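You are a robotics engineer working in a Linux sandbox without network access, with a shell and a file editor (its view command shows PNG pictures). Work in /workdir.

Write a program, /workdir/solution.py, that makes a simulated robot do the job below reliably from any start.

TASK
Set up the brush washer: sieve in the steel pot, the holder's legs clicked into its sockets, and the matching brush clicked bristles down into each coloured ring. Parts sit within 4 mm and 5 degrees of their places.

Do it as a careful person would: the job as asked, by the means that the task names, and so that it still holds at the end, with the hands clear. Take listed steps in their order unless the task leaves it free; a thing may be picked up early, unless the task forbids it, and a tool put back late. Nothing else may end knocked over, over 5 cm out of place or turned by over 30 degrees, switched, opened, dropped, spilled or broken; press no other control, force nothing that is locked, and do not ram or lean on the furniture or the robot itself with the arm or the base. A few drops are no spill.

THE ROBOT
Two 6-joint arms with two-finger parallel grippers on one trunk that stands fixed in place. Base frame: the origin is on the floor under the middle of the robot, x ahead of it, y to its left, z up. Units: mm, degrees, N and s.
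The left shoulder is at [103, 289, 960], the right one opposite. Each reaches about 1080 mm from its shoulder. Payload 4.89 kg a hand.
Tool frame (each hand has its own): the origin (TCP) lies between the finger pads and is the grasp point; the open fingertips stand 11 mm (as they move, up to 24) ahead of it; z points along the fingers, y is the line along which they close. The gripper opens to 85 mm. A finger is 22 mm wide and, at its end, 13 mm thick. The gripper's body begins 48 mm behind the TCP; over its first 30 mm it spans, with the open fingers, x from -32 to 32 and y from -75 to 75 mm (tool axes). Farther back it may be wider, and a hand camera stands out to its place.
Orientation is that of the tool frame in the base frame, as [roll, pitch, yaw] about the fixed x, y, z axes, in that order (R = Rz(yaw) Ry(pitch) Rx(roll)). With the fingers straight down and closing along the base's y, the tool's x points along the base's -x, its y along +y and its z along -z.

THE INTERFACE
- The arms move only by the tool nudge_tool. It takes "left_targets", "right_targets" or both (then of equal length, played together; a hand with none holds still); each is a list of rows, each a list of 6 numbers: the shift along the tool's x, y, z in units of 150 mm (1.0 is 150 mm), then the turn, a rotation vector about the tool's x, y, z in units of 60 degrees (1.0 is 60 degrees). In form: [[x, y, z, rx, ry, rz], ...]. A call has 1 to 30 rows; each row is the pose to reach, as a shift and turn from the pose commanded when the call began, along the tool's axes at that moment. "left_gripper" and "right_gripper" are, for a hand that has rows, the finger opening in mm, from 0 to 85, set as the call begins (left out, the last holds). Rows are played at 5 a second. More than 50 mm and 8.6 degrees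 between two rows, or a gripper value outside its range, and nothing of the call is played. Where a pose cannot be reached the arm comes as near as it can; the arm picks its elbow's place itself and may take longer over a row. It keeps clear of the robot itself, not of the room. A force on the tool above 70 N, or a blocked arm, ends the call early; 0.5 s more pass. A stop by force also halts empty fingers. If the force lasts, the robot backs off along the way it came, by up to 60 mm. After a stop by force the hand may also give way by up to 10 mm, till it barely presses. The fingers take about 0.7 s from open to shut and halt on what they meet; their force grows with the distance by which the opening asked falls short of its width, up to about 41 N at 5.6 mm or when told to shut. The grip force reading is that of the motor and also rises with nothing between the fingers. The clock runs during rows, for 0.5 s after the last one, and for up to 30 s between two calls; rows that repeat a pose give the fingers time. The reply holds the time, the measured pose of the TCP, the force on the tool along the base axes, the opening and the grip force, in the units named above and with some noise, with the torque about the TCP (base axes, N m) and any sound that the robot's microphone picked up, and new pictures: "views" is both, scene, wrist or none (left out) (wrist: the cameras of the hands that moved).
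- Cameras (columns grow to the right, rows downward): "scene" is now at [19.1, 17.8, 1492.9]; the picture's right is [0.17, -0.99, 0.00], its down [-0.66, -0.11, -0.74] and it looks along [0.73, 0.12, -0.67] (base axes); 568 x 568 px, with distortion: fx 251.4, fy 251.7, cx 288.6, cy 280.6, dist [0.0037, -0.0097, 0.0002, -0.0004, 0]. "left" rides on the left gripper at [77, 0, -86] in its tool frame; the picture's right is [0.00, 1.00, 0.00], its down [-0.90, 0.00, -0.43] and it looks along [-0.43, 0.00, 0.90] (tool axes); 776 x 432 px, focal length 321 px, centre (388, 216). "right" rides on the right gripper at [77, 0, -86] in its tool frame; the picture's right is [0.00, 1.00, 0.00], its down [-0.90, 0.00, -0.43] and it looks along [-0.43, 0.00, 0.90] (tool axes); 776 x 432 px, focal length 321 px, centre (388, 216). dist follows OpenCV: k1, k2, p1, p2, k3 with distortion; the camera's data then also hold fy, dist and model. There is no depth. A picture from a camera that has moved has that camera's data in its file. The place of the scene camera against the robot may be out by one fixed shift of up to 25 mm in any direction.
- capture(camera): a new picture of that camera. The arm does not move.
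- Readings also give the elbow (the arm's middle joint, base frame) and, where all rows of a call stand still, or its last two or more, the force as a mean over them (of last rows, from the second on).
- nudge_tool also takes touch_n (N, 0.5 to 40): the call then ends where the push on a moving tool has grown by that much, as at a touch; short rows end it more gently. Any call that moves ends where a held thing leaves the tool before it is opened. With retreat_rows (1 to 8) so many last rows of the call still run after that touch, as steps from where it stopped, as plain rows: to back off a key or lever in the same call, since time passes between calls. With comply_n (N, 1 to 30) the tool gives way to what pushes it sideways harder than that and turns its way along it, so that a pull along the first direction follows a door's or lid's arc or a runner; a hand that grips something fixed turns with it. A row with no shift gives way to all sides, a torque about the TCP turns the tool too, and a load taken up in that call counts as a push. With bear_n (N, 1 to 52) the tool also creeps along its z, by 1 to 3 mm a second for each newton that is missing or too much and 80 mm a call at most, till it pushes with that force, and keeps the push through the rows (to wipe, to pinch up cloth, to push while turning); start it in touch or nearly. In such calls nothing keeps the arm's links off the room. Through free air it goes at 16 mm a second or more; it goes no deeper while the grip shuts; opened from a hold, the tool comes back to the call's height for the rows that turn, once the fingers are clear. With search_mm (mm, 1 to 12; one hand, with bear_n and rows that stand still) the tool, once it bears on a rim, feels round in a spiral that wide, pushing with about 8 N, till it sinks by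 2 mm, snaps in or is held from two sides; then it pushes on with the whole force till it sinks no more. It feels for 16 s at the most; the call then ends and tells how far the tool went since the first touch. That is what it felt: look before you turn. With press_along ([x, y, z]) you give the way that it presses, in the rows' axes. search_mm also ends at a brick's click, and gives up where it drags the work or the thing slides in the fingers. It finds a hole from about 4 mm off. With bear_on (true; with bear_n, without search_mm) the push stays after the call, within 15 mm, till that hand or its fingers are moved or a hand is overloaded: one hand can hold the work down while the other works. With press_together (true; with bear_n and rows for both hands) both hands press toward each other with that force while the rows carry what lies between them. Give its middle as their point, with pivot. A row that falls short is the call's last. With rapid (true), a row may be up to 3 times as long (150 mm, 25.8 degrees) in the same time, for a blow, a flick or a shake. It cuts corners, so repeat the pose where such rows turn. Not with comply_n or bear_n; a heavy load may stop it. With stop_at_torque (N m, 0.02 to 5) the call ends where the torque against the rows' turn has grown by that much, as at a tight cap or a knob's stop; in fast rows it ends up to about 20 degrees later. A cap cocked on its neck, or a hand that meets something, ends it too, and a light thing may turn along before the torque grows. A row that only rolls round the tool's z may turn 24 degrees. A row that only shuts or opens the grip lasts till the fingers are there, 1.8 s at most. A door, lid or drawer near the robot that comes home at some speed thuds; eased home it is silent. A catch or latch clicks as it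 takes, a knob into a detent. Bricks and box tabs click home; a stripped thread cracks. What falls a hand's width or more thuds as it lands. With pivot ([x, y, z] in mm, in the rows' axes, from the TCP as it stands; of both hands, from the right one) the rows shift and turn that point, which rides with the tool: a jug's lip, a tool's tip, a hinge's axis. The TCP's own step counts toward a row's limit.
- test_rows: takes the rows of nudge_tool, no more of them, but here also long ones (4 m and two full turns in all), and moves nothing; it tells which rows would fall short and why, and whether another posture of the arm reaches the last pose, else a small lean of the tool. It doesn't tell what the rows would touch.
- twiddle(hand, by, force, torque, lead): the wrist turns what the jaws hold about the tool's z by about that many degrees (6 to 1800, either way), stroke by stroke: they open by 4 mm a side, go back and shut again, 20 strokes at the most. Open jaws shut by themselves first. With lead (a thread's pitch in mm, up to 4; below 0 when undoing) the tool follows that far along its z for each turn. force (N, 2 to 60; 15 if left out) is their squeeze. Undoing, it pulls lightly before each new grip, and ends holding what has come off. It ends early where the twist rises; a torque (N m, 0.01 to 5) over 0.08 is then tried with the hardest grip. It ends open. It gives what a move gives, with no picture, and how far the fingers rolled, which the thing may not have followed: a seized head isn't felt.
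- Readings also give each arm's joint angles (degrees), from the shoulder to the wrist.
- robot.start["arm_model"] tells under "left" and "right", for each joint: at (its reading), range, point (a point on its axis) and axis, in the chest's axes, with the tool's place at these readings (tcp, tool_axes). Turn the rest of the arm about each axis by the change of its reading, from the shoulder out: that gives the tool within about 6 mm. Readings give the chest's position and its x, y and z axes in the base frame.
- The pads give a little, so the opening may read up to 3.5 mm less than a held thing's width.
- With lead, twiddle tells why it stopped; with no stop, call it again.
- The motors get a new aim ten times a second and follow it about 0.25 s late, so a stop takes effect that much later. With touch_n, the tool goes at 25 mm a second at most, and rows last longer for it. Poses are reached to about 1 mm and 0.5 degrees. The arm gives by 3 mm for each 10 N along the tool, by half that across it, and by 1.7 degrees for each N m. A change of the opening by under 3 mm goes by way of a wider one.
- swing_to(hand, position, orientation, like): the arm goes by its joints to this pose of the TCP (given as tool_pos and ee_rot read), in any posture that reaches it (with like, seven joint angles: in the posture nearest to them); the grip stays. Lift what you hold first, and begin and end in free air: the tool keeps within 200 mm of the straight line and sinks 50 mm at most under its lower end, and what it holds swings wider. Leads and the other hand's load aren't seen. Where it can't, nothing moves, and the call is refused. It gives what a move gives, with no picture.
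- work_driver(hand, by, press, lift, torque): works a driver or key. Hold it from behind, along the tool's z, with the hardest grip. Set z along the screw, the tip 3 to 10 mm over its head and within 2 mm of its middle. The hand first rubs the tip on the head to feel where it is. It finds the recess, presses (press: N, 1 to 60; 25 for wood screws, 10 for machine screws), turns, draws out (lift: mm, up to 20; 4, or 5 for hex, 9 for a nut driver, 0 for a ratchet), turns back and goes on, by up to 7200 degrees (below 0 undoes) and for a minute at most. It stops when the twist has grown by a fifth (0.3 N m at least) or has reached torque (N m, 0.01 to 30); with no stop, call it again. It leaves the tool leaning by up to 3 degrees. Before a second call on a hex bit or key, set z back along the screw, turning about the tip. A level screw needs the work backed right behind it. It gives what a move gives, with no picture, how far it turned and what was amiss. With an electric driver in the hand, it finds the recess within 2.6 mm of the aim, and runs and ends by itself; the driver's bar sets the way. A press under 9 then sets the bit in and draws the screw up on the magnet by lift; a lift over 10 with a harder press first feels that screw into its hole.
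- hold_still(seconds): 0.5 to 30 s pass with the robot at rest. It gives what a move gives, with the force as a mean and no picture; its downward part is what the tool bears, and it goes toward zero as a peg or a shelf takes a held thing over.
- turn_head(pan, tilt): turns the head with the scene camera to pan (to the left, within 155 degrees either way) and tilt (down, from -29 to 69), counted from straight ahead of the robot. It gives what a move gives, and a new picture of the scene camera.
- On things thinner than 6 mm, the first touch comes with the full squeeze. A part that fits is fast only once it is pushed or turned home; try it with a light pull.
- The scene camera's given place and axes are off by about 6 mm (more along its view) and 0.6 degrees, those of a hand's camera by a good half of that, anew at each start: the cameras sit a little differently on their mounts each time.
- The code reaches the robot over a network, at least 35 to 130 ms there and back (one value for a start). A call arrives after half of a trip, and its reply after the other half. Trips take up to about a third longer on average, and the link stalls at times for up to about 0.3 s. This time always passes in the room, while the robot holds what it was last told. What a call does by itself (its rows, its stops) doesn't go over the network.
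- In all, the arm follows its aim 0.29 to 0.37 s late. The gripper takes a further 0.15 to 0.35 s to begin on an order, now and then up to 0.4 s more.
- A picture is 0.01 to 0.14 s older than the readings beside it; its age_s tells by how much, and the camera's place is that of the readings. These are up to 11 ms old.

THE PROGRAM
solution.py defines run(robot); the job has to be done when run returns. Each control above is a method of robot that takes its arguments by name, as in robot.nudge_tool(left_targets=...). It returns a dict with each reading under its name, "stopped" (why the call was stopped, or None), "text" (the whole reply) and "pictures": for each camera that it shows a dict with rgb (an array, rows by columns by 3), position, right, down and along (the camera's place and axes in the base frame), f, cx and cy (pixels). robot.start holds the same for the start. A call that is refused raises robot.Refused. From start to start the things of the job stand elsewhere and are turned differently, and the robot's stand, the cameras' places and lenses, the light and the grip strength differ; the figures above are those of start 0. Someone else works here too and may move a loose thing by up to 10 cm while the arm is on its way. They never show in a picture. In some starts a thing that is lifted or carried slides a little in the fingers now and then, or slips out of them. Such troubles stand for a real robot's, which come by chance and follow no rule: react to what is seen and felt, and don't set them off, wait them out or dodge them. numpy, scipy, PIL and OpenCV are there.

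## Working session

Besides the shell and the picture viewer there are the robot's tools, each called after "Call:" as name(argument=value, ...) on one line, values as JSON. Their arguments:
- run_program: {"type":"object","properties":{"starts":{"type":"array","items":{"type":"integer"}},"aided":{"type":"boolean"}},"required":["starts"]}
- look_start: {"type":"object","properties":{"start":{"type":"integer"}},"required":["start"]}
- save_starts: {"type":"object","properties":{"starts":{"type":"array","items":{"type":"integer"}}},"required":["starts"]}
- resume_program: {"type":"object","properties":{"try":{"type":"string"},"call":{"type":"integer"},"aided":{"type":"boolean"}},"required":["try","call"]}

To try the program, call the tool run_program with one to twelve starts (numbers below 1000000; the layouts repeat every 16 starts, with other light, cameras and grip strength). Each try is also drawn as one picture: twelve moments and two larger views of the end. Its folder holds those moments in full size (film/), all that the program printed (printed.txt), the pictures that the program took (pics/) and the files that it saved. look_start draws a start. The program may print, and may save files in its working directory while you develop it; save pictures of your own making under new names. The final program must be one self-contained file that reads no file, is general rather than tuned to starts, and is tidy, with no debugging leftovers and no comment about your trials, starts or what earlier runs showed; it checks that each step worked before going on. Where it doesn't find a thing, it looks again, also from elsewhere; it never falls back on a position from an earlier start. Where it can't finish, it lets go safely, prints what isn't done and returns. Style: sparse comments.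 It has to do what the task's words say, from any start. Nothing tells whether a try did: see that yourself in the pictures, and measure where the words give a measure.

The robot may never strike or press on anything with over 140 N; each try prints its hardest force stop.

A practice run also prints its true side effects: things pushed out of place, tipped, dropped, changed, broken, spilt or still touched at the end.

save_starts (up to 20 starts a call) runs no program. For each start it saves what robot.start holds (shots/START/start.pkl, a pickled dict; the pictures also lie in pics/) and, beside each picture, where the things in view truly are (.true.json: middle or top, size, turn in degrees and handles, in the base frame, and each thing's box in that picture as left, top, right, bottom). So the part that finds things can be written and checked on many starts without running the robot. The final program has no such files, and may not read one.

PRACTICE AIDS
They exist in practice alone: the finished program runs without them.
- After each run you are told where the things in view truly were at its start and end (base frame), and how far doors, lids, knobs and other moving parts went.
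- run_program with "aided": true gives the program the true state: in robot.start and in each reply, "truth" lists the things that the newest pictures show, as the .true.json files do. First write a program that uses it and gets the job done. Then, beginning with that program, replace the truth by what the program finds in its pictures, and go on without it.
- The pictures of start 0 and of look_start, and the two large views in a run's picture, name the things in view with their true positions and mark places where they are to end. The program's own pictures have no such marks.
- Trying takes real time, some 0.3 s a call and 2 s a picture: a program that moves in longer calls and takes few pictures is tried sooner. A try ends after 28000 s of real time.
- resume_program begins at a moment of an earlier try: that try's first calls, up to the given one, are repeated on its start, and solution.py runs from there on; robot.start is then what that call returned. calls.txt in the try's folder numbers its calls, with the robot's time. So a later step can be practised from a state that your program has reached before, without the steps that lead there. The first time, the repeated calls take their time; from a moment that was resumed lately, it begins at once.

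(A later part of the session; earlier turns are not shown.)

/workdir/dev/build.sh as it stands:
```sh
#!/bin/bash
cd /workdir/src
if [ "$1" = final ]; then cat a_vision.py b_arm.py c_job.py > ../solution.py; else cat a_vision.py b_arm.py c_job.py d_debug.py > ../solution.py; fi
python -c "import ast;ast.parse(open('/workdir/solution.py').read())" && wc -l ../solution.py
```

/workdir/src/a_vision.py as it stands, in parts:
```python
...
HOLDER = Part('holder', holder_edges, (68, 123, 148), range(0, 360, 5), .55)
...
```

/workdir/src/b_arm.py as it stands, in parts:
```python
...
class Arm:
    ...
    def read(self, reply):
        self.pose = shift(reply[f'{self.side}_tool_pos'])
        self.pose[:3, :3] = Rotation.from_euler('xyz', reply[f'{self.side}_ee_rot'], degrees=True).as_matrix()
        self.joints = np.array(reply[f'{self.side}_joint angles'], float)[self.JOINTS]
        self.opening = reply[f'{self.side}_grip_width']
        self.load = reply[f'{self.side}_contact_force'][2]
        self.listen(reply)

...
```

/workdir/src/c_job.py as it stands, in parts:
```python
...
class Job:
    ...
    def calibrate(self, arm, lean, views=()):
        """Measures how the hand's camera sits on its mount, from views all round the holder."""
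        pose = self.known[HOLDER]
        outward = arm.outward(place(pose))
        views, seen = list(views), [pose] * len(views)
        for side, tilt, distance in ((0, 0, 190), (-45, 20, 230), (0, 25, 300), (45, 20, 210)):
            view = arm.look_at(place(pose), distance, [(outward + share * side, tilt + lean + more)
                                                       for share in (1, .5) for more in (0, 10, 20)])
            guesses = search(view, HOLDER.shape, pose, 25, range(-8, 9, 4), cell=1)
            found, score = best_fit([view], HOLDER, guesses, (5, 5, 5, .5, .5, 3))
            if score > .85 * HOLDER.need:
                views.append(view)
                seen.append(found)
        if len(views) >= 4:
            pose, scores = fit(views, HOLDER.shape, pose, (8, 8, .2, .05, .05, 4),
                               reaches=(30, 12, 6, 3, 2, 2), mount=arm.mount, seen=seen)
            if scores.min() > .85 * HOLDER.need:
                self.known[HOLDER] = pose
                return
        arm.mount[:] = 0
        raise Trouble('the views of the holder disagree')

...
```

Call:
run_program(starts=[22,23,24,26,28,30,33,34,35,36,37,38])

```text
start 22: the program ran to its end; ended at 517 s after 292 calls; force stops 0; side effects: none; picture: runs/008_start22/film.png
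truly, at the start (base frame, mm): steel pot middle [886.0, 212.0, 840.0], turned -90.0 degrees; round sieve middle [847.0, 387.0, 845.0], turned -21.0 degrees; brush holder middle [830.0, 529.0, 844.0], turned -1.0 degrees; red bristle brush middle [853.0, -20.0, 818.0], turned 177.0 degrees; yellow bristle brush middle [913.0, -23.0, 818.0], turned 177.0 degrees; green bristle brush middle [794.0, -17.0, 818.0], turned 177.0 degrees
truly, at the end (base frame, mm): steel pot middle [886.0, 213.0, 840.0], turned -90.0 degrees; round sieve middle [879.0, 213.0, 849.0], turned -38.0 degrees; brush holder middle [888.0, 213.0, 900.0], turned -90.0 degrees; red bristle brush middle [893.0, 189.0, 946.0], turned 25.0 degrees; yellow bristle brush middle [893.0, 236.0, 946.0], turned 30.0 degrees; green bristle brush middle [852.0, 213.0, 946.0], turned 25.0 degrees
truly, parts that move: orange clamp lever turns from 2 (shut) to 48 (open) degrees: 1.5 at the start, 1.5 to 1.5 on the way, 1.5 at the end
Trouble: the part slipped out of the fingers
Trouble: the views of the holder disagree
The brush washer is set up.
calls 293 cpu 136

start 23: the program ran to its end; ended at 450 s after 261 calls; force stops 0; side effects: none; picture: runs/008_start23/film.png
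truly, at the start (base frame, mm): steel pot middle [836.0, 176.0, 840.0], turned -105.0 degrees; round sieve middle [830.0, 399.0, 845.0], turned -56.0 degrees; brush holder middle [842.0, 540.0, 844.0], turned 92.0 degrees; red bristle brush middle [857.0, -60.0, 818.0], turned -164.0 degrees; yellow bristle brush middle [915.0, -44.0, 818.0], turned -164.0 degrees; green bristle brush middle [799.0, -76.0, 818.0], turned -164.0 degrees; brush rest middle [853.0, -47.0, 809.0], turned -74.0 degrees
truly, at the end (base frame, mm): steel pot middle [836.0, 177.0, 840.0], turned -105.0 degrees; round sieve middle [829.0, 180.0, 849.0], turned -71.0 degrees; brush holder middle [827.0, 188.0, 900.0], turned 15.0 degrees; red bristle brush middle [848.0, 198.0, 946.0], turned 33.0 degrees; yellow bristle brush middle [803.0, 186.0, 946.0], turned 22.0 degrees; green bristle brush middle [837.0, 153.0, 946.0], turned 25.0 degrees
truly, parts that move: orange clamp lever turns from 2 (shut) to 48 (open) degrees: 1.5 at the start, 1.5 to 1.5 on the way, 1.5 at the end
Trouble: the part slipped out of the fingers
The brush washer is set up.
calls 262 cpu 130

start 24: the program ran to its end; ended at 475 s after 265 calls; force stops 0; side effects: none; picture: runs/008_start24/film.png
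truly, at the start (base frame, mm): steel pot middle [844.0, 123.0, 840.0], turned -83.0 degrees; round sieve middle [900.0, 281.0, 845.0], turned -4.0 degrees; brush holder middle [850.0, 474.0, 844.0], turned -119.0 degrees; red bristle brush middle [846.0, -118.0, 818.0], turned -176.0 degrees; yellow bristle brush middle [905.0, -113.0, 818.0], turned -176.0 degrees; green bristle brush middle [786.0, -122.0, 818.0], turned -176.0 degrees; brush rest middle [844.0, -104.0, 809.0], turned -86.0 degrees
truly, at the end (base frame, mm): steel pot middle [844.0, 123.0, 840.0], turned -84.0 degrees; round sieve middle [837.0, 122.0, 849.0], turned -16.0 degrees; brush holder middle [846.0, 123.0, 900.0], turned -84.0 degrees; red bristle brush middle [853.0, 100.0, 946.0], turned 23.0 degrees; yellow bristle brush middle [848.0, 147.0, 946.0], turned 22.0 degrees; green bristle brush middle [810.0, 119.0, 946.0], turned 24.0 degrees
truly, parts that move: orange clamp lever turns from 2 (shut) to 48 (open) degrees: 1.5 at the start, 1.5 to 1.5 on the way, 1.5 at the end
Trouble: the part slipped out of the fingers
The brush washer is set up.
calls 266 cpu 123

start 26: the program ran to its end; ended at 470 s after 282 calls; force stops 0; side effects: none; picture: runs/008_start26/film.png
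truly, at the start (base frame, mm): steel pot middle [816.0, 209.0, 840.0], turned 113.0 degrees; round sieve middle [800.0, 390.0, 845.0], turned 2.0 degrees; brush holder middle [825.0, 596.0, 844.0], turned -28.0 degrees; red bristle brush middle [857.0, -47.0, 818.0], turned 144.0 degrees; yellow bristle brush middle [906.0, -82.0, 818.0], turned 144.0 degrees; green bristle brush middle [809.0, -12.0, 818.0], turned 144.0 degrees
truly, at the end (base frame, mm): steel pot middle [816.0, 209.0, 840.0], turned 113.0 degrees; round sieve middle [823.0, 213.0, 849.0], turned -6.0 degrees; brush holder middle [824.0, 221.0, 900.0], turned -7.0 degrees; red bristle brush middle [848.0, 222.0, 946.0], turned 34.0 degrees; yellow bristle brush middle [801.0, 228.0, 946.0], turned 30.0 degrees; green bristle brush middle [819.0, 185.0, 946.0], turned 32.0 degrees
truly, parts that move: orange clamp lever turns from 2 (shut) to 48 (open) degrees: 1.5 at the start, 1.5 to 1.5 on the way, 1.5 at the end
Trouble: the part slipped out of the fingers
Trouble: the part slipped out of the fingers
The brush washer is set up.
calls 283 cpu 116

start 28: the program ran to its end; ended at 405 s after 250 calls; force stops 0; side effects: none; picture: runs/008_start28/film.png
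truly, at the start (base frame, mm): steel pot middle [694.0, 163.0, 840.0], turned 88.0 degrees; round sieve middle [785.0, 306.0, 845.0], turned -38.0 degrees; brush holder middle [717.0, 476.0, 844.0], turned 43.0 degrees; red bristle brush middle [755.0, -84.0, 818.0], turned -153.0 degrees; yellow bristle brush middle [808.0, -57.0, 818.0], turned -153.0 degrees; green bristle brush middle [701.0, -110.0, 818.0], turned -153.0 degrees; gesso tub lid middle [980.0, 420.0, 884.0], turned 0.0 degrees; paint brush middle [925.0, 230.0, 808.0], turned 92.0 degrees; brush rest middle [748.0, -72.0, 809.0], turned -63.0 degrees
truly, at the end (base frame, mm): steel pot middle [694.0, 163.0, 840.0], turned 88.0 degrees; round sieve middle [702.0, 163.0, 849.0], turned -50.0 degrees; brush holder middle [692.0, 163.0, 900.0], turned 88.0 degrees; red bristle brush middle [689.0, 187.0, 946.0], turned 35.0 degrees; yellow bristle brush middle [687.0, 140.0, 946.0], turned 31.0 degrees; green bristle brush middle [729.0, 162.0, 946.0], turned 37.0 degrees; brush rest middle [750.0, -71.0, 809.0], turned -62.0 degrees
truly, parts that move: orange clamp lever turns from 2 (shut) to 48 (open) degrees: 1.5 at the start, 1.5 to 1.5 on the way, 1.5 at the end
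The brush washer is set up.
calls 251 cpu 111

start 30: the program ran to its end; ended at 417 s after 238 calls; force stops 0; side effects: none; picture: runs/008_start30/film.png
truly, at the start (base frame, mm): steel pot middle [724.0, 191.0, 840.0], turned 174.0 degrees; round sieve middle [784.0, 364.0, 845.0], turned -1.0 degrees; brush holder middle [780.0, 530.0, 844.0], turned -155.0 degrees; red bristle brush middle [724.0, -38.0, 818.0], turned -173.0 degrees; yellow bristle brush middle [784.0, -30.0, 818.0], turned -173.0 degrees; green bristle brush middle [665.0, -46.0, 818.0], turned -173.0 degrees; brush rest middle [722.0, -25.0, 809.0], turned -83.0 degrees
truly, at the end (base frame, mm): steel pot middle [724.0, 190.0, 840.0], turned 174.0 degrees; round sieve middle [725.0, 197.0, 849.0], turned -15.0 degrees; brush holder middle [723.0, 188.0, 900.0], turned 173.0 degrees; red bristle brush middle [700.0, 187.0, 946.0], turned 34.0 degrees; yellow bristle brush middle [746.0, 181.0, 946.0], turned 38.0 degrees; green bristle brush middle [728.0, 224.0, 946.0], turned 39.0 degrees; brush rest middle [723.0, -25.0, 809.0], turned -83.0 degrees
truly, parts that move: orange clamp lever turns from 2 (shut) to 48 (open) degrees: 1.5 at the start, 1.5 to 1.5 on the way, 1.5 at the end
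The brush washer is set up.
calls 239 cpu 111

start 33: the program ran to its end; ended at 418 s after 244 calls; force stops 0; side effects: none; picture: runs/008_start33/film.png
truly, at the start (base frame, mm): steel pot middle [850.0, 115.0, 840.0], turned 124.0 degrees; round sieve middle [826.0, 287.0, 845.0], turned 157.0 degrees; brush holder middle [902.0, 444.0, 844.0], turned -16.0 degrees; red bristle brush middle [867.0, -109.0, 818.0], turned 174.0 degrees; yellow bristle brush middle [927.0, -115.0, 818.0], turned 174.0 degrees; green bristle brush middle [808.0, -104.0, 818.0], turned 174.0 degrees; brush rest middle [868.0, -96.0, 809.0], turned -96.0 degrees
truly, at the end (base frame, mm): steel pot middle [850.0, 115.0, 840.0], turned 124.0 degrees; round sieve middle [857.0, 120.0, 849.0], turned 151.0 degrees; brush holder middle [856.0, 128.0, 900.0], turned 4.0 degrees; red bristle brush middle [879.0, 134.0, 946.0], turned 24.0 degrees; yellow bristle brush middle [832.0, 131.0, 946.0], turned 26.0 degrees; green bristle brush middle [858.0, 92.0, 946.0], turned 20.0 degrees
truly, parts that move: orange clamp lever turns from 2 (shut) to 48 (open) degrees: 1.5 at the start, 1.5 to 1.5 on the way, 1.5 at the end
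The brush washer is set up.
calls 245 cpu 122

start 34: the program ran to its end; ended at 429 s after 242 calls; force stops 0; side effects: none; picture: runs/008_start34/film.png
truly, at the start (base frame, mm): steel pot middle [812.0, 107.0, 840.0], turned -85.0 degrees; round sieve middle [818.0, 264.0, 845.0], turned -46.0 degrees; brush holder middle [826.0, 450.0, 844.0], turned 31.0 degrees; red bristle brush middle [839.0, -92.0, 818.0], turned 175.0 degrees; yellow bristle brush middle [899.0, -96.0, 818.0], turned 175.0 degrees; green bristle brush middle [779.0, -87.0, 818.0], turned 175.0 degrees; brush rest middle [839.0, -78.0, 809.0], turned -95.0 degrees
truly, at the end (base frame, mm): steel pot middle [813.0, 107.0, 840.0], turned -85.0 degrees; round sieve middle [806.0, 106.0, 849.0], turned -57.0 degrees; brush holder middle [815.0, 107.0, 900.0], turned -86.0 degrees; red bristle brush middle [821.0, 84.0, 946.0], turned 29.0 degrees; yellow bristle brush middle [817.0, 131.0, 946.0], turned 29.0 degrees; green bristle brush middle [779.0, 104.0, 946.0], turned 24.0 degrees
truly, parts that move: orange clamp lever turns from 2 (shut) to 48 (open) degrees: 1.5 at the start, 1.5 to 1.5 on the way, 1.5 at the end
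The brush washer is set up.
calls 243 cpu 114

start 35: the program ran to its end; ended at 431 s after 263 calls; force stops 0; side effects: none; picture: runs/008_start35/film.png
truly, at the start (base frame, mm): steel pot middle [755.0, 112.0, 840.0], turned -154.0 degrees; round sieve middle [731.0, 297.0, 845.0], turned -111.0 degrees; brush holder middle [751.0, 445.0, 844.0], turned -95.0 degrees; red bristle brush middle [729.0, -128.0, 818.0], turned 171.0 degrees; yellow bristle brush middle [788.0, -137.0, 818.0], turned 171.0 degrees; green bristle brush middle [670.0, -119.0, 818.0], turned 171.0 degrees; brush rest middle [731.0, -115.0, 809.0], turned -99.0 degrees
truly, at the end (base frame, mm): steel pot middle [755.0, 112.0, 840.0], turned -154.0 degrees; round sieve middle [752.0, 118.0, 849.0], turned -118.0 degrees; brush holder middle [756.0, 111.0, 900.0], turned -154.0 degrees; red bristle brush middle [737.0, 96.0, 946.0], turned 27.0 degrees; yellow bristle brush middle [779.0, 117.0, 946.0], turned 30.0 degrees; green bristle brush middle [740.0, 143.0, 946.0], turned 30.0 degrees; brush rest middle [731.0, -115.0, 809.0], turned -99.0 degrees
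truly, parts that move: orange clamp lever turns from 2 (shut) to 48 (open) degrees: 1.5 at the start, 1.5 to 1.5 on the way, 1.5 at the end
Trouble: the sieve has moved
The brush washer is set up.
calls 264 cpu 112

start 36: the program ran to its end; ended at 442 s after 267 calls; force stops 0; side effects: none; picture: runs/008_start36/film.png
truly, at the start (base frame, mm): steel pot middle [789.0, 102.0, 840.0], turned 84.0 degrees; round sieve middle [832.0, 304.0, 845.0], turned -30.0 degrees; brush holder middle [841.0, 463.0, 844.0], turned -54.0 degrees; red bristle brush middle [775.0, -135.0, 818.0], turned -171.0 degrees; yellow bristle brush middle [835.0, -125.0, 818.0], turned -171.0 degrees; green bristle brush middle [716.0, -144.0, 818.0], turned -171.0 degrees; gesso tub lid middle [1030.0, 370.0, 884.0], turned 0.0 degrees
truly, at the end (base frame, mm): steel pot middle [789.0, 103.0, 840.0], turned 84.0 degrees; round sieve middle [797.0, 102.0, 849.0], turned -44.0 degrees; brush holder middle [802.0, 109.0, 900.0], turned -36.0 degrees; red bristle brush middle [823.0, 99.0, 946.0], turned 31.0 degrees; yellow bristle brush middle [785.0, 126.0, 946.0], turned 23.0 degrees; green bristle brush middle [781.0, 80.0, 946.0], turned 25.0 degrees; brush rest middle [773.0, -121.0, 809.0], turned -81.0 degrees
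truly, parts that move: orange clamp lever turns from 2 (shut) to 48 (open) degrees: 1.5 at the start, 1.5 to 1.5 on the way, 1.5 at the end
Trouble: the views of the holder disagree
The brush washer is set up.
calls 268 cpu 120

start 37: the program ran to its end; ended at 405 s after 249 calls; force stops 0; side effects: none; picture: runs/008_start37/film.png
truly, at the start (base frame, mm): steel pot middle [754.0, 105.0, 840.0], turned -180.0 degrees; round sieve middle [765.0, 255.0, 845.0], turned -16.0 degrees; brush holder middle [818.0, 426.0, 844.0], turned 132.0 degrees; red bristle brush middle [836.0, -117.0, 818.0], turned -170.0 degrees; yellow bristle brush middle [895.0, -106.0, 818.0], turned -170.0 degrees; green bristle brush middle [777.0, -127.0, 818.0], turned -170.0 degrees
truly, at the end (base frame, mm): steel pot middle [754.0, 105.0, 840.0], turned -180.0 degrees; round sieve middle [754.0, 111.0, 849.0], turned -27.0 degrees; brush holder middle [746.0, 116.0, 900.0], turned 60.0 degrees; red bristle brush middle [754.0, 139.0, 946.0], turned 31.0 degrees; yellow bristle brush middle [731.0, 98.0, 946.0], turned 31.0 degrees; green bristle brush middle [777.0, 98.0, 946.0], turned 29.0 degrees; brush rest middle [834.0, -103.0, 809.0], turned -80.0 degrees
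truly, parts that move: orange clamp lever turns from 2 (shut) to 48 (open) degrees: 1.5 at the start, 1.5 to 1.5 on the way, 1.5 at the end
The brush washer is set up.
calls 250 cpu 112

start 38: the program ran to its end; ended at 433 s after 249 calls; force stops 0; side effects: none; picture: runs/008_start38/film.png
truly, at the start (base frame, mm): steel pot middle [886.0, 212.0, 840.0], turned -90.0 degrees; round sieve middle [847.0, 387.0, 845.0], turned -21.0 degrees; brush holder middle [830.0, 529.0, 844.0], turned -1.0 degrees; red bristle brush middle [853.0, -20.0, 818.0], turned 177.0 degrees; yellow bristle brush middle [913.0, -23.0, 818.0], turned 177.0 degrees; green bristle brush middle [794.0, -17.0, 818.0], turned 177.0 degrees
truly, at the end (base frame, mm): steel pot middle [886.0, 212.0, 840.0], turned -90.0 degrees; round sieve middle [878.0, 211.0, 849.0], turned -32.0 degrees; brush holder middle [888.0, 212.0, 900.0], turned -90.0 degrees; red bristle brush middle [893.0, 189.0, 946.0], turned 29.0 degrees; yellow bristle brush middle [892.0, 235.0, 946.0], turned 27.0 degrees; green bristle brush middle [852.0, 212.0, 946.0], turned 30.0 degrees
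truly, parts that move: orange clamp lever turns from 2 (shut) to 48 (open) degrees: 1.5 at the start, 1.5 to 1.5 on the way, 1.5 at the end
The brush washer is set up.
calls 250 cpu 112
```

View /workdir/runs/008_start26/film.png

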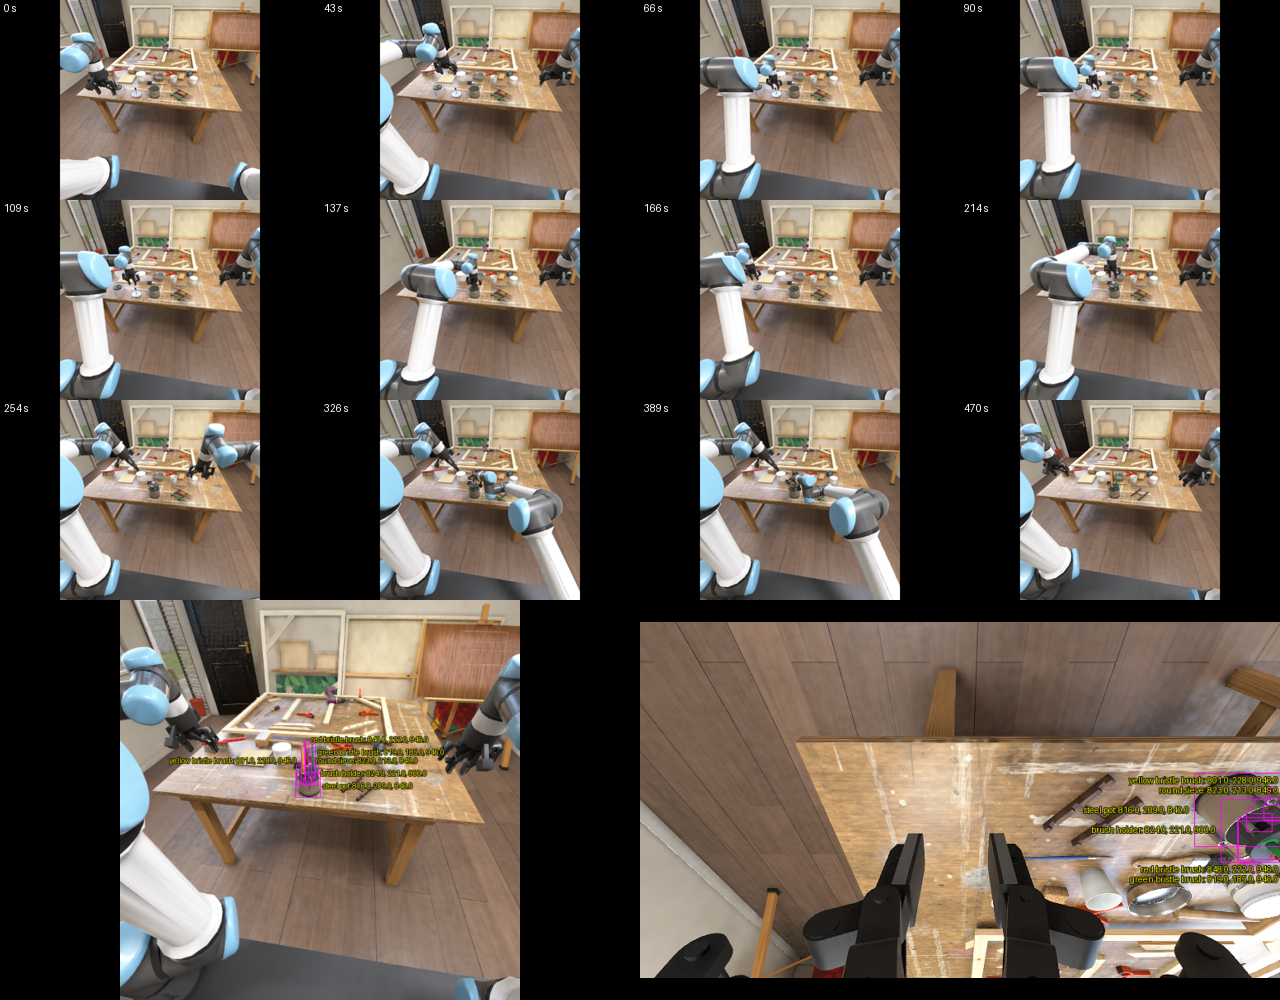

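```bash
cd /workdir && for s in 22 23 24 26; do echo == $s; grep -n "slipped" -B2 -A7 runs/008_start$s/dbg.txt | cut -c1-170; done; for s in 22 36; do echo == $s; grep -n "disagree" -B22 runs/008_start$s/dbg.txt | grep -E "fit|CAL" | cut -c1-200; done
```

```text
== 22
102-#81 t136 l fingers<pick<bring_to_pot [829.9, 518.3, 895.1] [-180    0 -151] F [0.7, -0.4, 1.3] w 14.0  
103-#82 t138 l bring_to_pot<holder [832.1, 517.6, 1005.8] [ 180    0 -151] F [0.4, -0.2, -0.1] w 0.0  
104:PRINT Trouble: the part slipped out of the fingers
105-#83 t140 l fingers<recover [832.1, 517.6, 1005.8] [ 180    0 -151] F [-0.3, 0.4, -0.3] w 32.0  
106-#84 t142 l travel<look_at<look_closely [817.6, 519.0, 967.4] [ 180    0 -173] F [0.3, -0.1, 0.4] w 32.0  
107-#85 t142 l look_at<look_closely<locate [819.1, 517.5, 966.2] [ 180    0 -173] F [0.6, 0.1, 0.0] w 32.0  
108-#86 pic left look<look_at<look_closely
109-   fit detect<locate<holder holder n9 score 0.82 [832.  524.8 868. ] yaw 90.8 xz 0.0 moved [-0.3  0.3  0. ] 0.8
110-#87 t152 l fingers<pick<bring_to_pot [819.1, 517.5, 966.4] [ 180    0 -173] F [-0.7, 0.4, -1.1] w 44.9  
111-#88 t153 l travel<pick<bring_to_pot [831.6, 525.3, 965.2] [-180    0 -149] F [-0.1, 0.5, 0.5] w 44.9  
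== 23
96-#75 t123 l fingers<pick<bring_to_pot [851.8, 540.9, 895.2] [-180    0 -179] F [0.1, -0.1, 0.7] w 13.9  
97-#76 t125 l bring_to_pot<holder [853.6, 540.0, 1005.1] [-180    0 -179] F [0.1, -0.9, -0.7] w 2.4 thud 
98:PRINT Trouble: the part slipped out of the fingers
99-#77 t128 l fingers<recover [853.6, 540.0, 1005.3] [-180    0 -179] F [0.1, -0.7, -0.4] w 32.2  
100-#78 t129 l travel<look_at<look_closely [839.3, 538.4, 967.3] [ 180    0 -171] F [-0.4, 0.3, 0.1] w 32.2  
101-#79 t130 l look_at<look_closely<locate [840.2, 539.1, 966.5] [-180    0 -171] F [-0.3, 0.7, 1.1] w 32.2  
102-#80 pic left look<look_at<look_closely
103-   fit detect<locate<holder holder n9 score 0.80 [839.4 559.5 868.4] yaw -176.4 xz 0.0 moved [0.1 0.4 0.4] 1.4
104-#81 t138 l fingers<pick<bring_to_pot [840.2, 539.1, 966.5] [-180    0 -171] F [0.4, 0.7, -0.5] w 44.6  
105-#82 t138 l travel<pick<bring_to_pot [838.6, 558.1, 965.3] [-180    0 -176] F [0.1, 0.1, -0.6] w 44.6  
== 24
96-#75 t131 l fingers<pick<bring_to_pot [842.6, 478.4, 895.2] [-180    0 -150] F [0.8, -0.2, 0.6] w 13.7  
97-#76 t133 l bring_to_pot<holder [842.6, 477.8, 998.9] [-180    0 -150] F [0.4, -0.8, 0.5] w 0.0  stopped in row 6 (left hand): the held thing left the tool; 
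98:PRINT Trouble: the part slipped out of the fingers
99-#77 t136 l fingers<recover [842.6, 477.8, 998.7] [-180    0 -150] F [0.7, -0.7, -0.5] w 31.9  
100-#78 t138 l travel<look_at<look_closely [832.3, 477.6, 967.1] [-180    0 -176] F [0.5, 0.7, -0.5] w 31.9  
101-#79 t139 l look_at<look_closely<locate [831.4, 477.6, 967.1] [-180    0 -176] F [-0.3, 0.8, 0.4] w 31.9  
102-#80 pic left look<look_at<look_closely
103-   fit detect<locate<holder holder n9 score 0.81 [869.4 461.9 868.9] yaw 10.9 xz -0.0 moved [0.3 0.3 0.9] 0.9
104-#81 t146 l travel<look_at<look_closely [859.6, 461.5, 966.6] [ 180    0 -177] F [1.0, -0.6, -0.2] w 31.9  
105-#82 t148 l look_at<look_closely<locate [859.0, 460.8, 967.7] [-180    0 -177] F [0.0, -0.1, -0.9] w 31.9  
== 26
50-#37 t69 l fingers<pick<bring_to_pot [800.6, 390.5, 886.7] [180   0 178] F [0.5, -0.7, -0.5] w 15.6  
51-#38 t71 l bring_to_pot<sieve [799.2, 391.8, 989.0] [180   0 178] F [-1.3, -0.2, 0.5] w 0.0  
52:PRINT Trouble: the part slipped out of the fingers
53-#39 t74 l fingers<recover [799.2, 391.8, 989.2] [180   0 178] F [0.3, 0.5, 0.7] w 31.9  
54-#40 t75 l travel<look_at<look_closely [816.2, 213.1, 978.6] [180   0 165] F [0.4, -0.2, 0.8] w 31.9  
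55-#41 t76 l look_at<look_closely<locate [810.5, 215.9, 978.5] [-180    0  165] F [0.1, -0.2, 0.0] w 31.9  
56-#42 pic left look<look_at<look_closely
57-   fit detect<locate<sieve pot n3 score 0.72 [823.3 212.  878.8] yaw 83.1 xz 0.0 moved [ 0.8 -0.2 -1.2] 0.9
58-#43 t79 l travel<look_at<look_closely [763.3, 392.9, 967.0] [-180    0  178] F [-0.5, 1.4, 0.1] w 31.9  
59-#44 t80 l look_at<look_closely<locate [763.7, 391.5, 965.3] [180   0 178] F [0.6, 0.4, 0.7] w 31.9  
--
72-#54 t94 l fingers<pick<bring_to_pot [798.9, 392.6, 886.9] [-180    0  178] F [0.4, 0.3, 0.2] w 15.5  
73-#55 t96 l bring_to_pot<sieve [798.8, 391.3, 985.2] [-180    0  178] F [0.5, -0.1, 0.2] w 0.0  stopped in row 6 (left hand): the held thing left the tool; 
74:PRINT Trouble: the part slipped out of the fingers
75-#56 t98 l fingers<recover [798.7, 391.1, 985.2] [-180    0  178] F [0.6, -0.5, 0.6] w 32.0  
76-#57 t100 l travel<look_at<look_closely [810.8, 216.6, 978.2] [180   0 165] F [-0.8, -0.3, 0.0] w 32.0  
77-#58 t101 l look_at<look_closely<locate [812.2, 214.9, 979.1] [180   0 165] F [-0.1, -0.2, 0.6] w 32.0  
78-#59 pic left look<look_at<look_closely
79-   fit detect<locate<sieve pot n3 score 0.72 [823.2 212.2 878.7] yaw 83.1 xz 0.0 moved [ 0.4  0.  -1.3] 0.9
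80-#60 t105 l travel<look_at<look_closely [763.1, 391.1, 965.7] [180   0 178] F [-0.8, -1.1, 0.4] w 32.0  
81-#61 t106 l look_at<look_closely<locate [762.6, 393.5, 964.9] [-180    0  178] F [1.0, 0.5, -1.0] w 32.0  
== 22
158-   fit detect<locate<prepare_brushes holder n9 score 0.86 [879.  212.1 922.9] yaw -0.2 xz -0.0 moved [-27.3  -5.6  54.9] 4.8
163-   fit calibrate<prepare_brushes holder n1 score 0.53 [880.4 210.2 923.8] yaw -0.5 xz -0.1 moved [-2.6 -0.9  0.8] 0.2
168-   fit calibrate<prepare_brushes holder n1 score 0.77 [877.5 210.1 924.5] yaw -0.3 xz 0.0 moved [-2.4  0.   1.5] 0.2
172-   fit calibrate<prepare_brushes holder n1 score 0.54 [882.1 210.8 922.4] yaw -0.7 xz -0.0 moved [-0.8 -0.3 -0.6] 0.4
176-   fit calibrate<prepare_brushes holder n1 score 0.49 [881.8 212.8 923. ] yaw 0.1 xz -0.3 moved [-0.1 -2.3  0. ] 0.5
177-   CAL [1.66, -1.11, 0.28, -0.14, 0.2, -0.13] [0.85, 0.53, 0.74, 0.54, 0.46] [879.  212.1 922.9] yaw -0.2 xz -0.0
== 36
131-   fit detect<locate<prepare_brushes holder n9 score 0.79 [796.1 102.1 922.9] yaw 54.1 xz -0.0 moved [-13.3  12.9  54.9] 5.9
136-   fit calibrate<prepare_brushes holder n1 score 0.75 [792.5 103.2 927.2] yaw 54.3 xz 0.0 moved [-3.8 -2.5  4.2] 0.2
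140-   fit calibrate<prepare_brushes holder n1 score 0.65 [792.9 105.9 925.4] yaw 54.4 xz -0.0 moved [-4.1  0.7  2.4] 0.4
144-   fit calibrate<prepare_brushes holder n1 score 0.64 [793.  104.5 923.3] yaw 54.1 xz 0.0 moved [-1.8 -1.   0.3] 0.2
148-   fit calibrate<prepare_brushes holder n1 score 0.58 [792.2  99.3 924.7] yaw 54.3 xz -0.1 moved [-0.1 -4.3  1.7] 0.2
149-   CAL [-2.33, -1.9, 4.94, -0.38, -0.24, 0.1] [0.79, 0.69, 0.64, 0.64, 0.44] [796.2 102.1 922.9] yaw 54.1 xz 0.0
```

```bash
cd /workdir && python - <<'E'
p='src/c_job.py'; s=open(p).read()
s=s.replace("            if score > .85 * HOLDER.need:\n                views.append(view)","            if score > .75 * HOLDER.need:\n                views.append(view)")
s=s.replace("if scores.min() > .85 * HOLDER.need:","if scores.min() > .65 * HOLDER.need and scores.mean() > HOLDER.need:")
open(p,'w').write(s)
E
dev/build.sh
```

```text
957 ../solution.py
```

Call:
run_program(starts=[39,40,41,42,43,44,45,46,47,48,49,50])

```text
start 39: the program ran to its end; ended at 420 s after 238 calls; force stops 0; side effects: none; picture: runs/009_start39/film.png
truly, at the start (base frame, mm): steel pot middle [836.0, 176.0, 840.0], turned -105.0 degrees; round sieve middle [830.0, 399.0, 845.0], turned -56.0 degrees; brush holder middle [842.0, 540.0, 844.0], turned 92.0 degrees; red bristle brush middle [857.0, -60.0, 818.0], turned -164.0 degrees; yellow bristle brush middle [915.0, -44.0, 818.0], turned -164.0 degrees; green bristle brush middle [799.0, -76.0, 818.0], turned -164.0 degrees; brush rest middle [853.0, -47.0, 809.0], turned -74.0 degrees
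truly, at the end (base frame, mm): steel pot middle [836.0, 176.0, 840.0], turned -105.0 degrees; round sieve middle [830.0, 178.0, 849.0], turned -72.0 degrees; brush holder middle [827.0, 187.0, 900.0], turned 15.0 degrees; red bristle brush middle [849.0, 197.0, 946.0], turned 33.0 degrees; yellow bristle brush middle [803.0, 185.0, 946.0], turned 21.0 degrees; green bristle brush middle [836.0, 152.0, 946.0], turned 31.0 degrees
truly, parts that move: orange clamp lever turns from 2 (shut) to 48 (open) degrees: 1.5 at the start, 1.5 to 1.5 on the way, 1.5 at the end
The brush washer is set up.
calls 239 cpu 129

start 40: the program ran to its end; ended at 463 s after 274 calls; force stops 0; side effects: none; picture: runs/009_start40/film.png
truly, at the start (base frame, mm): steel pot middle [844.0, 123.0, 840.0], turned -83.0 degrees; round sieve middle [900.0, 281.0, 845.0], turned -4.0 degrees; brush holder middle [851.0, 474.0, 844.0], turned -119.0 degrees; red bristle brush middle [846.0, -118.0, 818.0], turned -176.0 degrees; yellow bristle brush middle [905.0, -114.0, 818.0], turned -176.0 degrees; green bristle brush middle [786.0, -123.0, 818.0], turned -176.0 degrees
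truly, at the end (base frame, mm): steel pot middle [844.0, 123.0, 840.0], turned -83.0 degrees; round sieve middle [837.0, 123.0, 849.0], turned -15.0 degrees; brush holder middle [833.0, 113.0, 900.0], turned 157.0 degrees; red bristle brush middle [810.0, 119.0, 946.0], turned 24.0 degrees; yellow bristle brush middle [853.0, 100.0, 946.0], turned 24.0 degrees; green bristle brush middle [848.0, 147.0, 946.0], turned 30.0 degrees
truly, parts that move: orange clamp lever turns from 2 (shut) to 48 (open) degrees: 1.5 at the start, 1.5 to 1.5 on the way, 1.5 at the end
Trouble: the part slipped out of the fingers
The brush washer is set up.
calls 275 cpu 128

start 41: the program ran to its end; ended at 411 s after 249 calls; force stops 0; side effects: none; picture: runs/009_start41/film.png
truly, at the start (base frame, mm): steel pot middle [811.0, 224.0, 840.0], turned 53.0 degrees; round sieve middle [821.0, 404.0, 845.0], turned 24.0 degrees; brush holder middle [819.0, 561.0, 844.0], turned -39.0 degrees; red bristle brush middle [797.0, -20.0, 818.0], turned 172.0 degrees; yellow bristle brush middle [856.0, -28.0, 818.0], turned 172.0 degrees; green bristle brush middle [737.0, -11.0, 818.0], turned 172.0 degrees; brush rest middle [798.0, -6.0, 809.0], turned -98.0 degrees
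truly, at the end (base frame, mm): steel pot middle [811.0, 225.0, 840.0], turned 53.0 degrees; round sieve middle [817.0, 221.0, 849.0], turned 10.0 degrees; brush holder middle [825.0, 224.0, 900.0], turned -67.0 degrees; red bristle brush middle [838.0, 204.0, 946.0], turned 30.0 degrees; yellow bristle brush middle [820.0, 247.0, 946.0], turned 34.0 degrees; green bristle brush middle [792.0, 210.0, 946.0], turned 32.0 degrees
truly, parts that move: orange clamp lever turns from 2 (shut) to 48 (open) degrees: 1.5 at the start, 1.5 to 1.5 on the way, 1.5 at the end
The brush washer is set up.
calls 250 cpu 112

start 42: the program ran to its end; ended at 424 s after 266 calls; force stops 0; side effects: none; picture: runs/009_start42/film.png
truly, at the start (base frame, mm): steel pot middle [816.0, 210.0, 840.0], turned 113.0 degrees; round sieve middle [800.0, 391.0, 845.0], turned 2.0 degrees; brush holder middle [825.0, 597.0, 844.0], turned -28.0 degrees; red bristle brush middle [857.0, -47.0, 818.0], turned 144.0 degrees; yellow bristle brush middle [906.0, -82.0, 818.0], turned 144.0 degrees; green bristle brush middle [809.0, -11.0, 818.0], turned 144.0 degrees; brush rest middle [865.0, -35.0, 809.0], turned -126.0 degrees
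truly, at the end (base frame, mm): steel pot middle [816.0, 209.0, 840.0], turned 113.0 degrees; round sieve middle [822.0, 212.0, 849.0], turned -11.0 degrees; brush holder middle [824.0, 221.0, 900.0], turned -7.0 degrees; red bristle brush middle [847.0, 223.0, 946.0], turned 30.0 degrees; yellow bristle brush middle [801.0, 228.0, 946.0], turned 32.0 degrees; green bristle brush middle [819.0, 185.0, 946.0], turned 25.0 degrees
truly, parts that move: orange clamp lever turns from 2 (shut) to 48 (open) degrees: 1.5 at the start, 1.5 to 1.5 on the way, 1.5 at the end
The brush washer is set up.
calls 267 cpu 105

start 43: the program ran to its end; ended at 422 s after 242 calls; force stops 0; side effects: none; picture: runs/009_start43/film.png
truly, at the start (base frame, mm): steel pot middle [793.0, 120.0, 840.0], turned -146.0 degrees; round sieve middle [855.0, 328.0, 845.0], turned 101.0 degrees; brush holder middle [799.0, 486.0, 844.0], turned 2.0 degrees; red bristle brush middle [809.0, -117.0, 818.0], turned -157.0 degrees; yellow bristle brush middle [864.0, -93.0, 818.0], turned -157.0 degrees; green bristle brush middle [754.0, -140.0, 818.0], turned -157.0 degrees; brush rest middle [803.0, -104.0, 809.0], turned -67.0 degrees
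truly, at the end (base frame, mm): steel pot middle [793.0, 120.0, 840.0], turned -146.0 degrees; round sieve middle [790.0, 125.0, 849.0], turned 85.0 degrees; brush holder middle [794.0, 134.0, 900.0], turned -26.0 degrees; red bristle brush middle [817.0, 127.0, 946.0], turned 25.0 degrees; yellow bristle brush middle [775.0, 148.0, 946.0], turned 23.0 degrees; green bristle brush middle [778.0, 101.0, 946.0], turned 25.0 degrees; brush rest middle [804.0, -104.0, 809.0], turned -67.0 degrees
truly, parts that move: orange clamp lever turns from 2 (shut) to 48 (open) degrees: 1.5 at the start, 1.5 to 1.5 on the way, 1.5 at the end
The brush washer is set up.
calls 243 cpu 112

start 44: the program ran to its end; ended at 399 s after 242 calls; force stops 0; side effects: none; picture: runs/009_start44/film.png
truly, at the start (base frame, mm): steel pot middle [694.0, 163.0, 840.0], turned 88.0 degrees; round sieve middle [785.0, 306.0, 845.0], turned -38.0 degrees; brush holder middle [717.0, 476.0, 844.0], turned 43.0 degrees; red bristle brush middle [755.0, -84.0, 818.0], turned -153.0 degrees; yellow bristle brush middle [808.0, -57.0, 818.0], turned -153.0 degrees; green bristle brush middle [701.0, -110.0, 818.0], turned -153.0 degrees; brush rest middle [748.0, -72.0, 809.0], turned -63.0 degrees; art brush middle [910.0, -50.0, 805.0], turned 93.0 degrees
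truly, at the end (base frame, mm): steel pot middle [695.0, 163.0, 840.0], turned 88.0 degrees; round sieve middle [702.0, 163.0, 849.0], turned -50.0 degrees; brush holder middle [692.0, 163.0, 900.0], turned 88.0 degrees; red bristle brush middle [689.0, 186.0, 946.0], turned 37.0 degrees; yellow bristle brush middle [687.0, 140.0, 946.0], turned 34.0 degrees; green bristle brush middle [729.0, 162.0, 946.0], turned 37.0 degrees; brush rest middle [749.0, -71.0, 809.0], turned -63.0 degrees
truly, parts that move: orange clamp lever turns from 2 (shut) to 48 (open) degrees: 1.5 at the start, 1.5 to 1.5 on the way, 1.5 at the end
The brush washer is set up.
calls 243 cpu 116

start 45: the program ran to its end; ended at 455 s after 274 calls; force stops 0; side effects: none; picture: runs/009_start45/film.png
truly, at the start (base frame, mm): steel pot middle [771.0, 160.0, 840.0], turned 2.0 degrees; round sieve middle [743.0, 328.0, 845.0], turned -77.0 degrees; brush holder middle [757.0, 535.0, 844.0], turned 5.0 degrees; red bristle brush middle [745.0, -33.0, 818.0], turned 178.0 degrees; yellow bristle brush middle [805.0, -34.0, 818.0], turned 178.0 degrees; green bristle brush middle [685.0, -31.0, 818.0], turned 178.0 degrees; brush rest middle [745.0, -19.0, 809.0], turned -91.0 degrees; gesso tub lid middle [980.0, 420.0, 884.0], turned 0.0 degrees
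truly, at the end (base frame, mm): steel pot middle [771.0, 160.0, 840.0], turned 2.0 degrees; round sieve middle [771.0, 153.0, 849.0], turned -90.0 degrees; brush holder middle [771.0, 162.0, 900.0], turned 2.0 degrees; red bristle brush middle [794.0, 167.0, 946.0], turned 33.0 degrees; yellow bristle brush middle [747.0, 166.0, 946.0], turned 34.0 degrees; green bristle brush middle [772.0, 126.0, 946.0], turned 33.0 degrees
truly, parts that move: orange clamp lever turns from 2 (shut) to 48 (open) degrees: 1.5 at the start, 1.5 to 1.5 on the way, 1.5 at the end
Trouble: the holder has moved
The brush washer is set up.
calls 275 cpu 129

start 46: the program ran to its end; ended at 421 s after 258 calls; force stops 0; side effects: none; picture: runs/009_start46/film.png
truly, at the start (base frame, mm): steel pot middle [724.0, 191.0, 840.0], turned 174.0 degrees; round sieve middle [784.0, 364.0, 845.0], turned -1.0 degrees; brush holder middle [780.0, 530.0, 844.0], turned -155.0 degrees; red bristle brush middle [724.0, -38.0, 818.0], turned -173.0 degrees; yellow bristle brush middle [784.0, -30.0, 818.0], turned -173.0 degrees; green bristle brush middle [665.0, -46.0, 818.0], turned -173.0 degrees; brush rest middle [722.0, -25.0, 809.0], turned -83.0 degrees
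truly, at the end (base frame, mm): steel pot middle [724.0, 190.0, 840.0], turned 174.0 degrees; round sieve middle [724.0, 197.0, 849.0], turned -11.0 degrees; brush holder middle [723.0, 188.0, 900.0], turned 174.0 degrees; red bristle brush middle [700.0, 186.0, 946.0], turned 34.0 degrees; yellow bristle brush middle [746.0, 182.0, 946.0], turned 34.0 degrees; green bristle brush middle [727.0, 224.0, 946.0], turned 33.0 degrees; brush rest middle [723.0, -24.0, 809.0], turned -82.0 degrees
truly, parts that move: orange clamp lever turns from 2 (shut) to 48 (open) degrees: 1.5 at the start, 1.5 to 1.5 on the way, 1.5 at the end
Trouble: the sieve has moved
The brush washer is set up.
calls 259 cpu 110

start 47: the program ran to its end; ended at 462 s after 270 calls; force stops 0; side effects: none; picture: runs/009_start47/film.png
truly, at the start (base frame, mm): steel pot middle [753.0, 187.0, 840.0], turned 14.0 degrees; round sieve middle [806.0, 326.0, 845.0], turned 92.0 degrees; brush holder middle [769.0, 489.0, 844.0], turned 167.0 degrees; red bristle brush middle [740.0, -83.0, 818.0], turned -167.0 degrees; yellow bristle brush middle [798.0, -70.0, 818.0], turned -167.0 degrees; green bristle brush middle [681.0, -97.0, 818.0], turned -167.0 degrees; gesso tub lid middle [980.0, 420.0, 884.0], turned 0.0 degrees
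truly, at the end (base frame, mm): steel pot middle [753.0, 186.0, 840.0], turned 14.0 degrees; round sieve middle [755.0, 179.0, 849.0], turned 80.0 degrees; brush holder middle [748.0, 173.0, 900.0], turned 133.0 degrees; red bristle brush middle [729.0, 187.0, 946.0], turned 33.0 degrees; yellow bristle brush middle [761.0, 153.0, 946.0], turned 33.0 degrees; green bristle brush middle [774.0, 198.0, 946.0], turned 33.0 degrees; brush rest middle [737.0, -70.0, 809.0], turned -77.0 degrees
truly, parts that move: orange clamp lever turns from 2 (shut) to 48 (open) degrees: 1.5 at the start, 1.5 to 1.5 on the way, 1.5 at the end
The brush washer is set up.
calls 271 cpu 128

start 48: the program ran to its end; ended at 429 s after 245 calls; force stops 0; side effects: none; picture: runs/009_start48/film.png
truly, at the start (base frame, mm): steel pot middle [903.0, 192.0, 840.0], turned 0.0 degrees; round sieve middle [900.0, 369.0, 845.0], turned 80.0 degrees; brush holder middle [805.0, 572.0, 844.0], turned 164.0 degrees; red bristle brush middle [838.0, -40.0, 818.0], turned 176.0 degrees; yellow bristle brush middle [897.0, -44.0, 818.0], turned 176.0 degrees; green bristle brush middle [778.0, -36.0, 818.0], turned 176.0 degrees; brush rest middle [838.0, -27.0, 809.0], turned -94.0 degrees
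truly, at the end (base frame, mm): steel pot middle [903.0, 193.0, 840.0], turned -1.0 degrees; round sieve middle [904.0, 186.0, 849.0], turned 69.0 degrees; brush holder middle [911.0, 181.0, 900.0], turned -121.0 degrees; red bristle brush middle [903.0, 158.0, 946.0], turned 23.0 degrees; yellow bristle brush middle [927.0, 199.0, 946.0], turned 30.0 degrees; green bristle brush middle [880.0, 199.0, 946.0], turned 25.0 degrees
truly, parts that move: orange clamp lever turns from 2 (shut) to 48 (open) degrees: 1.5 at the start, 1.5 to 1.5 on the way, 1.5 at the end
The brush washer is set up.
calls 246 cpu 120

start 49: the program ran to its end; ended at 444 s after 262 calls; force stops 0; side effects: none; picture: runs/009_start49/film.png
truly, at the start (base frame, mm): steel pot middle [850.0, 115.0, 840.0], turned 124.0 degrees; round sieve middle [826.0, 287.0, 845.0], turned 157.0 degrees; brush holder middle [902.0, 444.0, 844.0], turned -16.0 degrees; red bristle brush middle [867.0, -109.0, 818.0], turned 174.0 degrees; yellow bristle brush middle [927.0, -115.0, 818.0], turned 174.0 degrees; green bristle brush middle [808.0, -104.0, 818.0], turned 174.0 degrees
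truly, at the end (base frame, mm): steel pot middle [850.0, 115.0, 840.0], turned 124.0 degrees; round sieve middle [857.0, 119.0, 849.0], turned 146.0 degrees; brush holder middle [856.0, 128.0, 900.0], turned 4.0 degrees; red bristle brush middle [879.0, 134.0, 946.0], turned 29.0 degrees; yellow bristle brush middle [832.0, 131.0, 946.0], turned 27.0 degrees; green bristle brush middle [858.0, 92.0, 946.0], turned 28.0 degrees
truly, parts that move: orange clamp lever turns from 2 (shut) to 48 (open) degrees: 1.5 at the start, 1.5 to 1.5 on the way, 1.5 at the end
Trouble: the sieve has moved
The brush washer is set up.
calls 263 cpu 109

start 50: the program ran to its end; ended at 425 s after 236 calls; force stops 0; side effects: none; picture: runs/009_start50/film.png
truly, at the start (base frame, mm): steel pot middle [812.0, 107.0, 840.0], turned -85.0 degrees; round sieve middle [818.0, 264.0, 845.0], turned -46.0 degrees; brush holder middle [826.0, 450.0, 844.0], turned 31.0 degrees; red bristle brush middle [839.0, -92.0, 818.0], turned 175.0 degrees; yellow bristle brush middle [899.0, -96.0, 818.0], turned 175.0 degrees; green bristle brush middle [779.0, -87.0, 818.0], turned 175.0 degrees
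truly, at the end (base frame, mm): steel pot middle [813.0, 107.0, 840.0], turned -86.0 degrees; round sieve middle [805.0, 106.0, 849.0], turned -57.0 degrees; brush holder middle [815.0, 107.0, 900.0], turned -85.0 degrees; red bristle brush middle [821.0, 84.0, 946.0], turned 28.0 degrees; yellow bristle brush middle [817.0, 131.0, 946.0], turned 30.0 degrees; green bristle brush middle [779.0, 104.0, 946.0], turned 27.0 degrees
truly, parts that move: orange clamp lever turns from 2 (shut) to 48 (open) degrees: 1.5 at the start, 1.5 to 1.5 on the way, 1.5 at the end
The brush washer is set up.
calls 237 cpu 107
```

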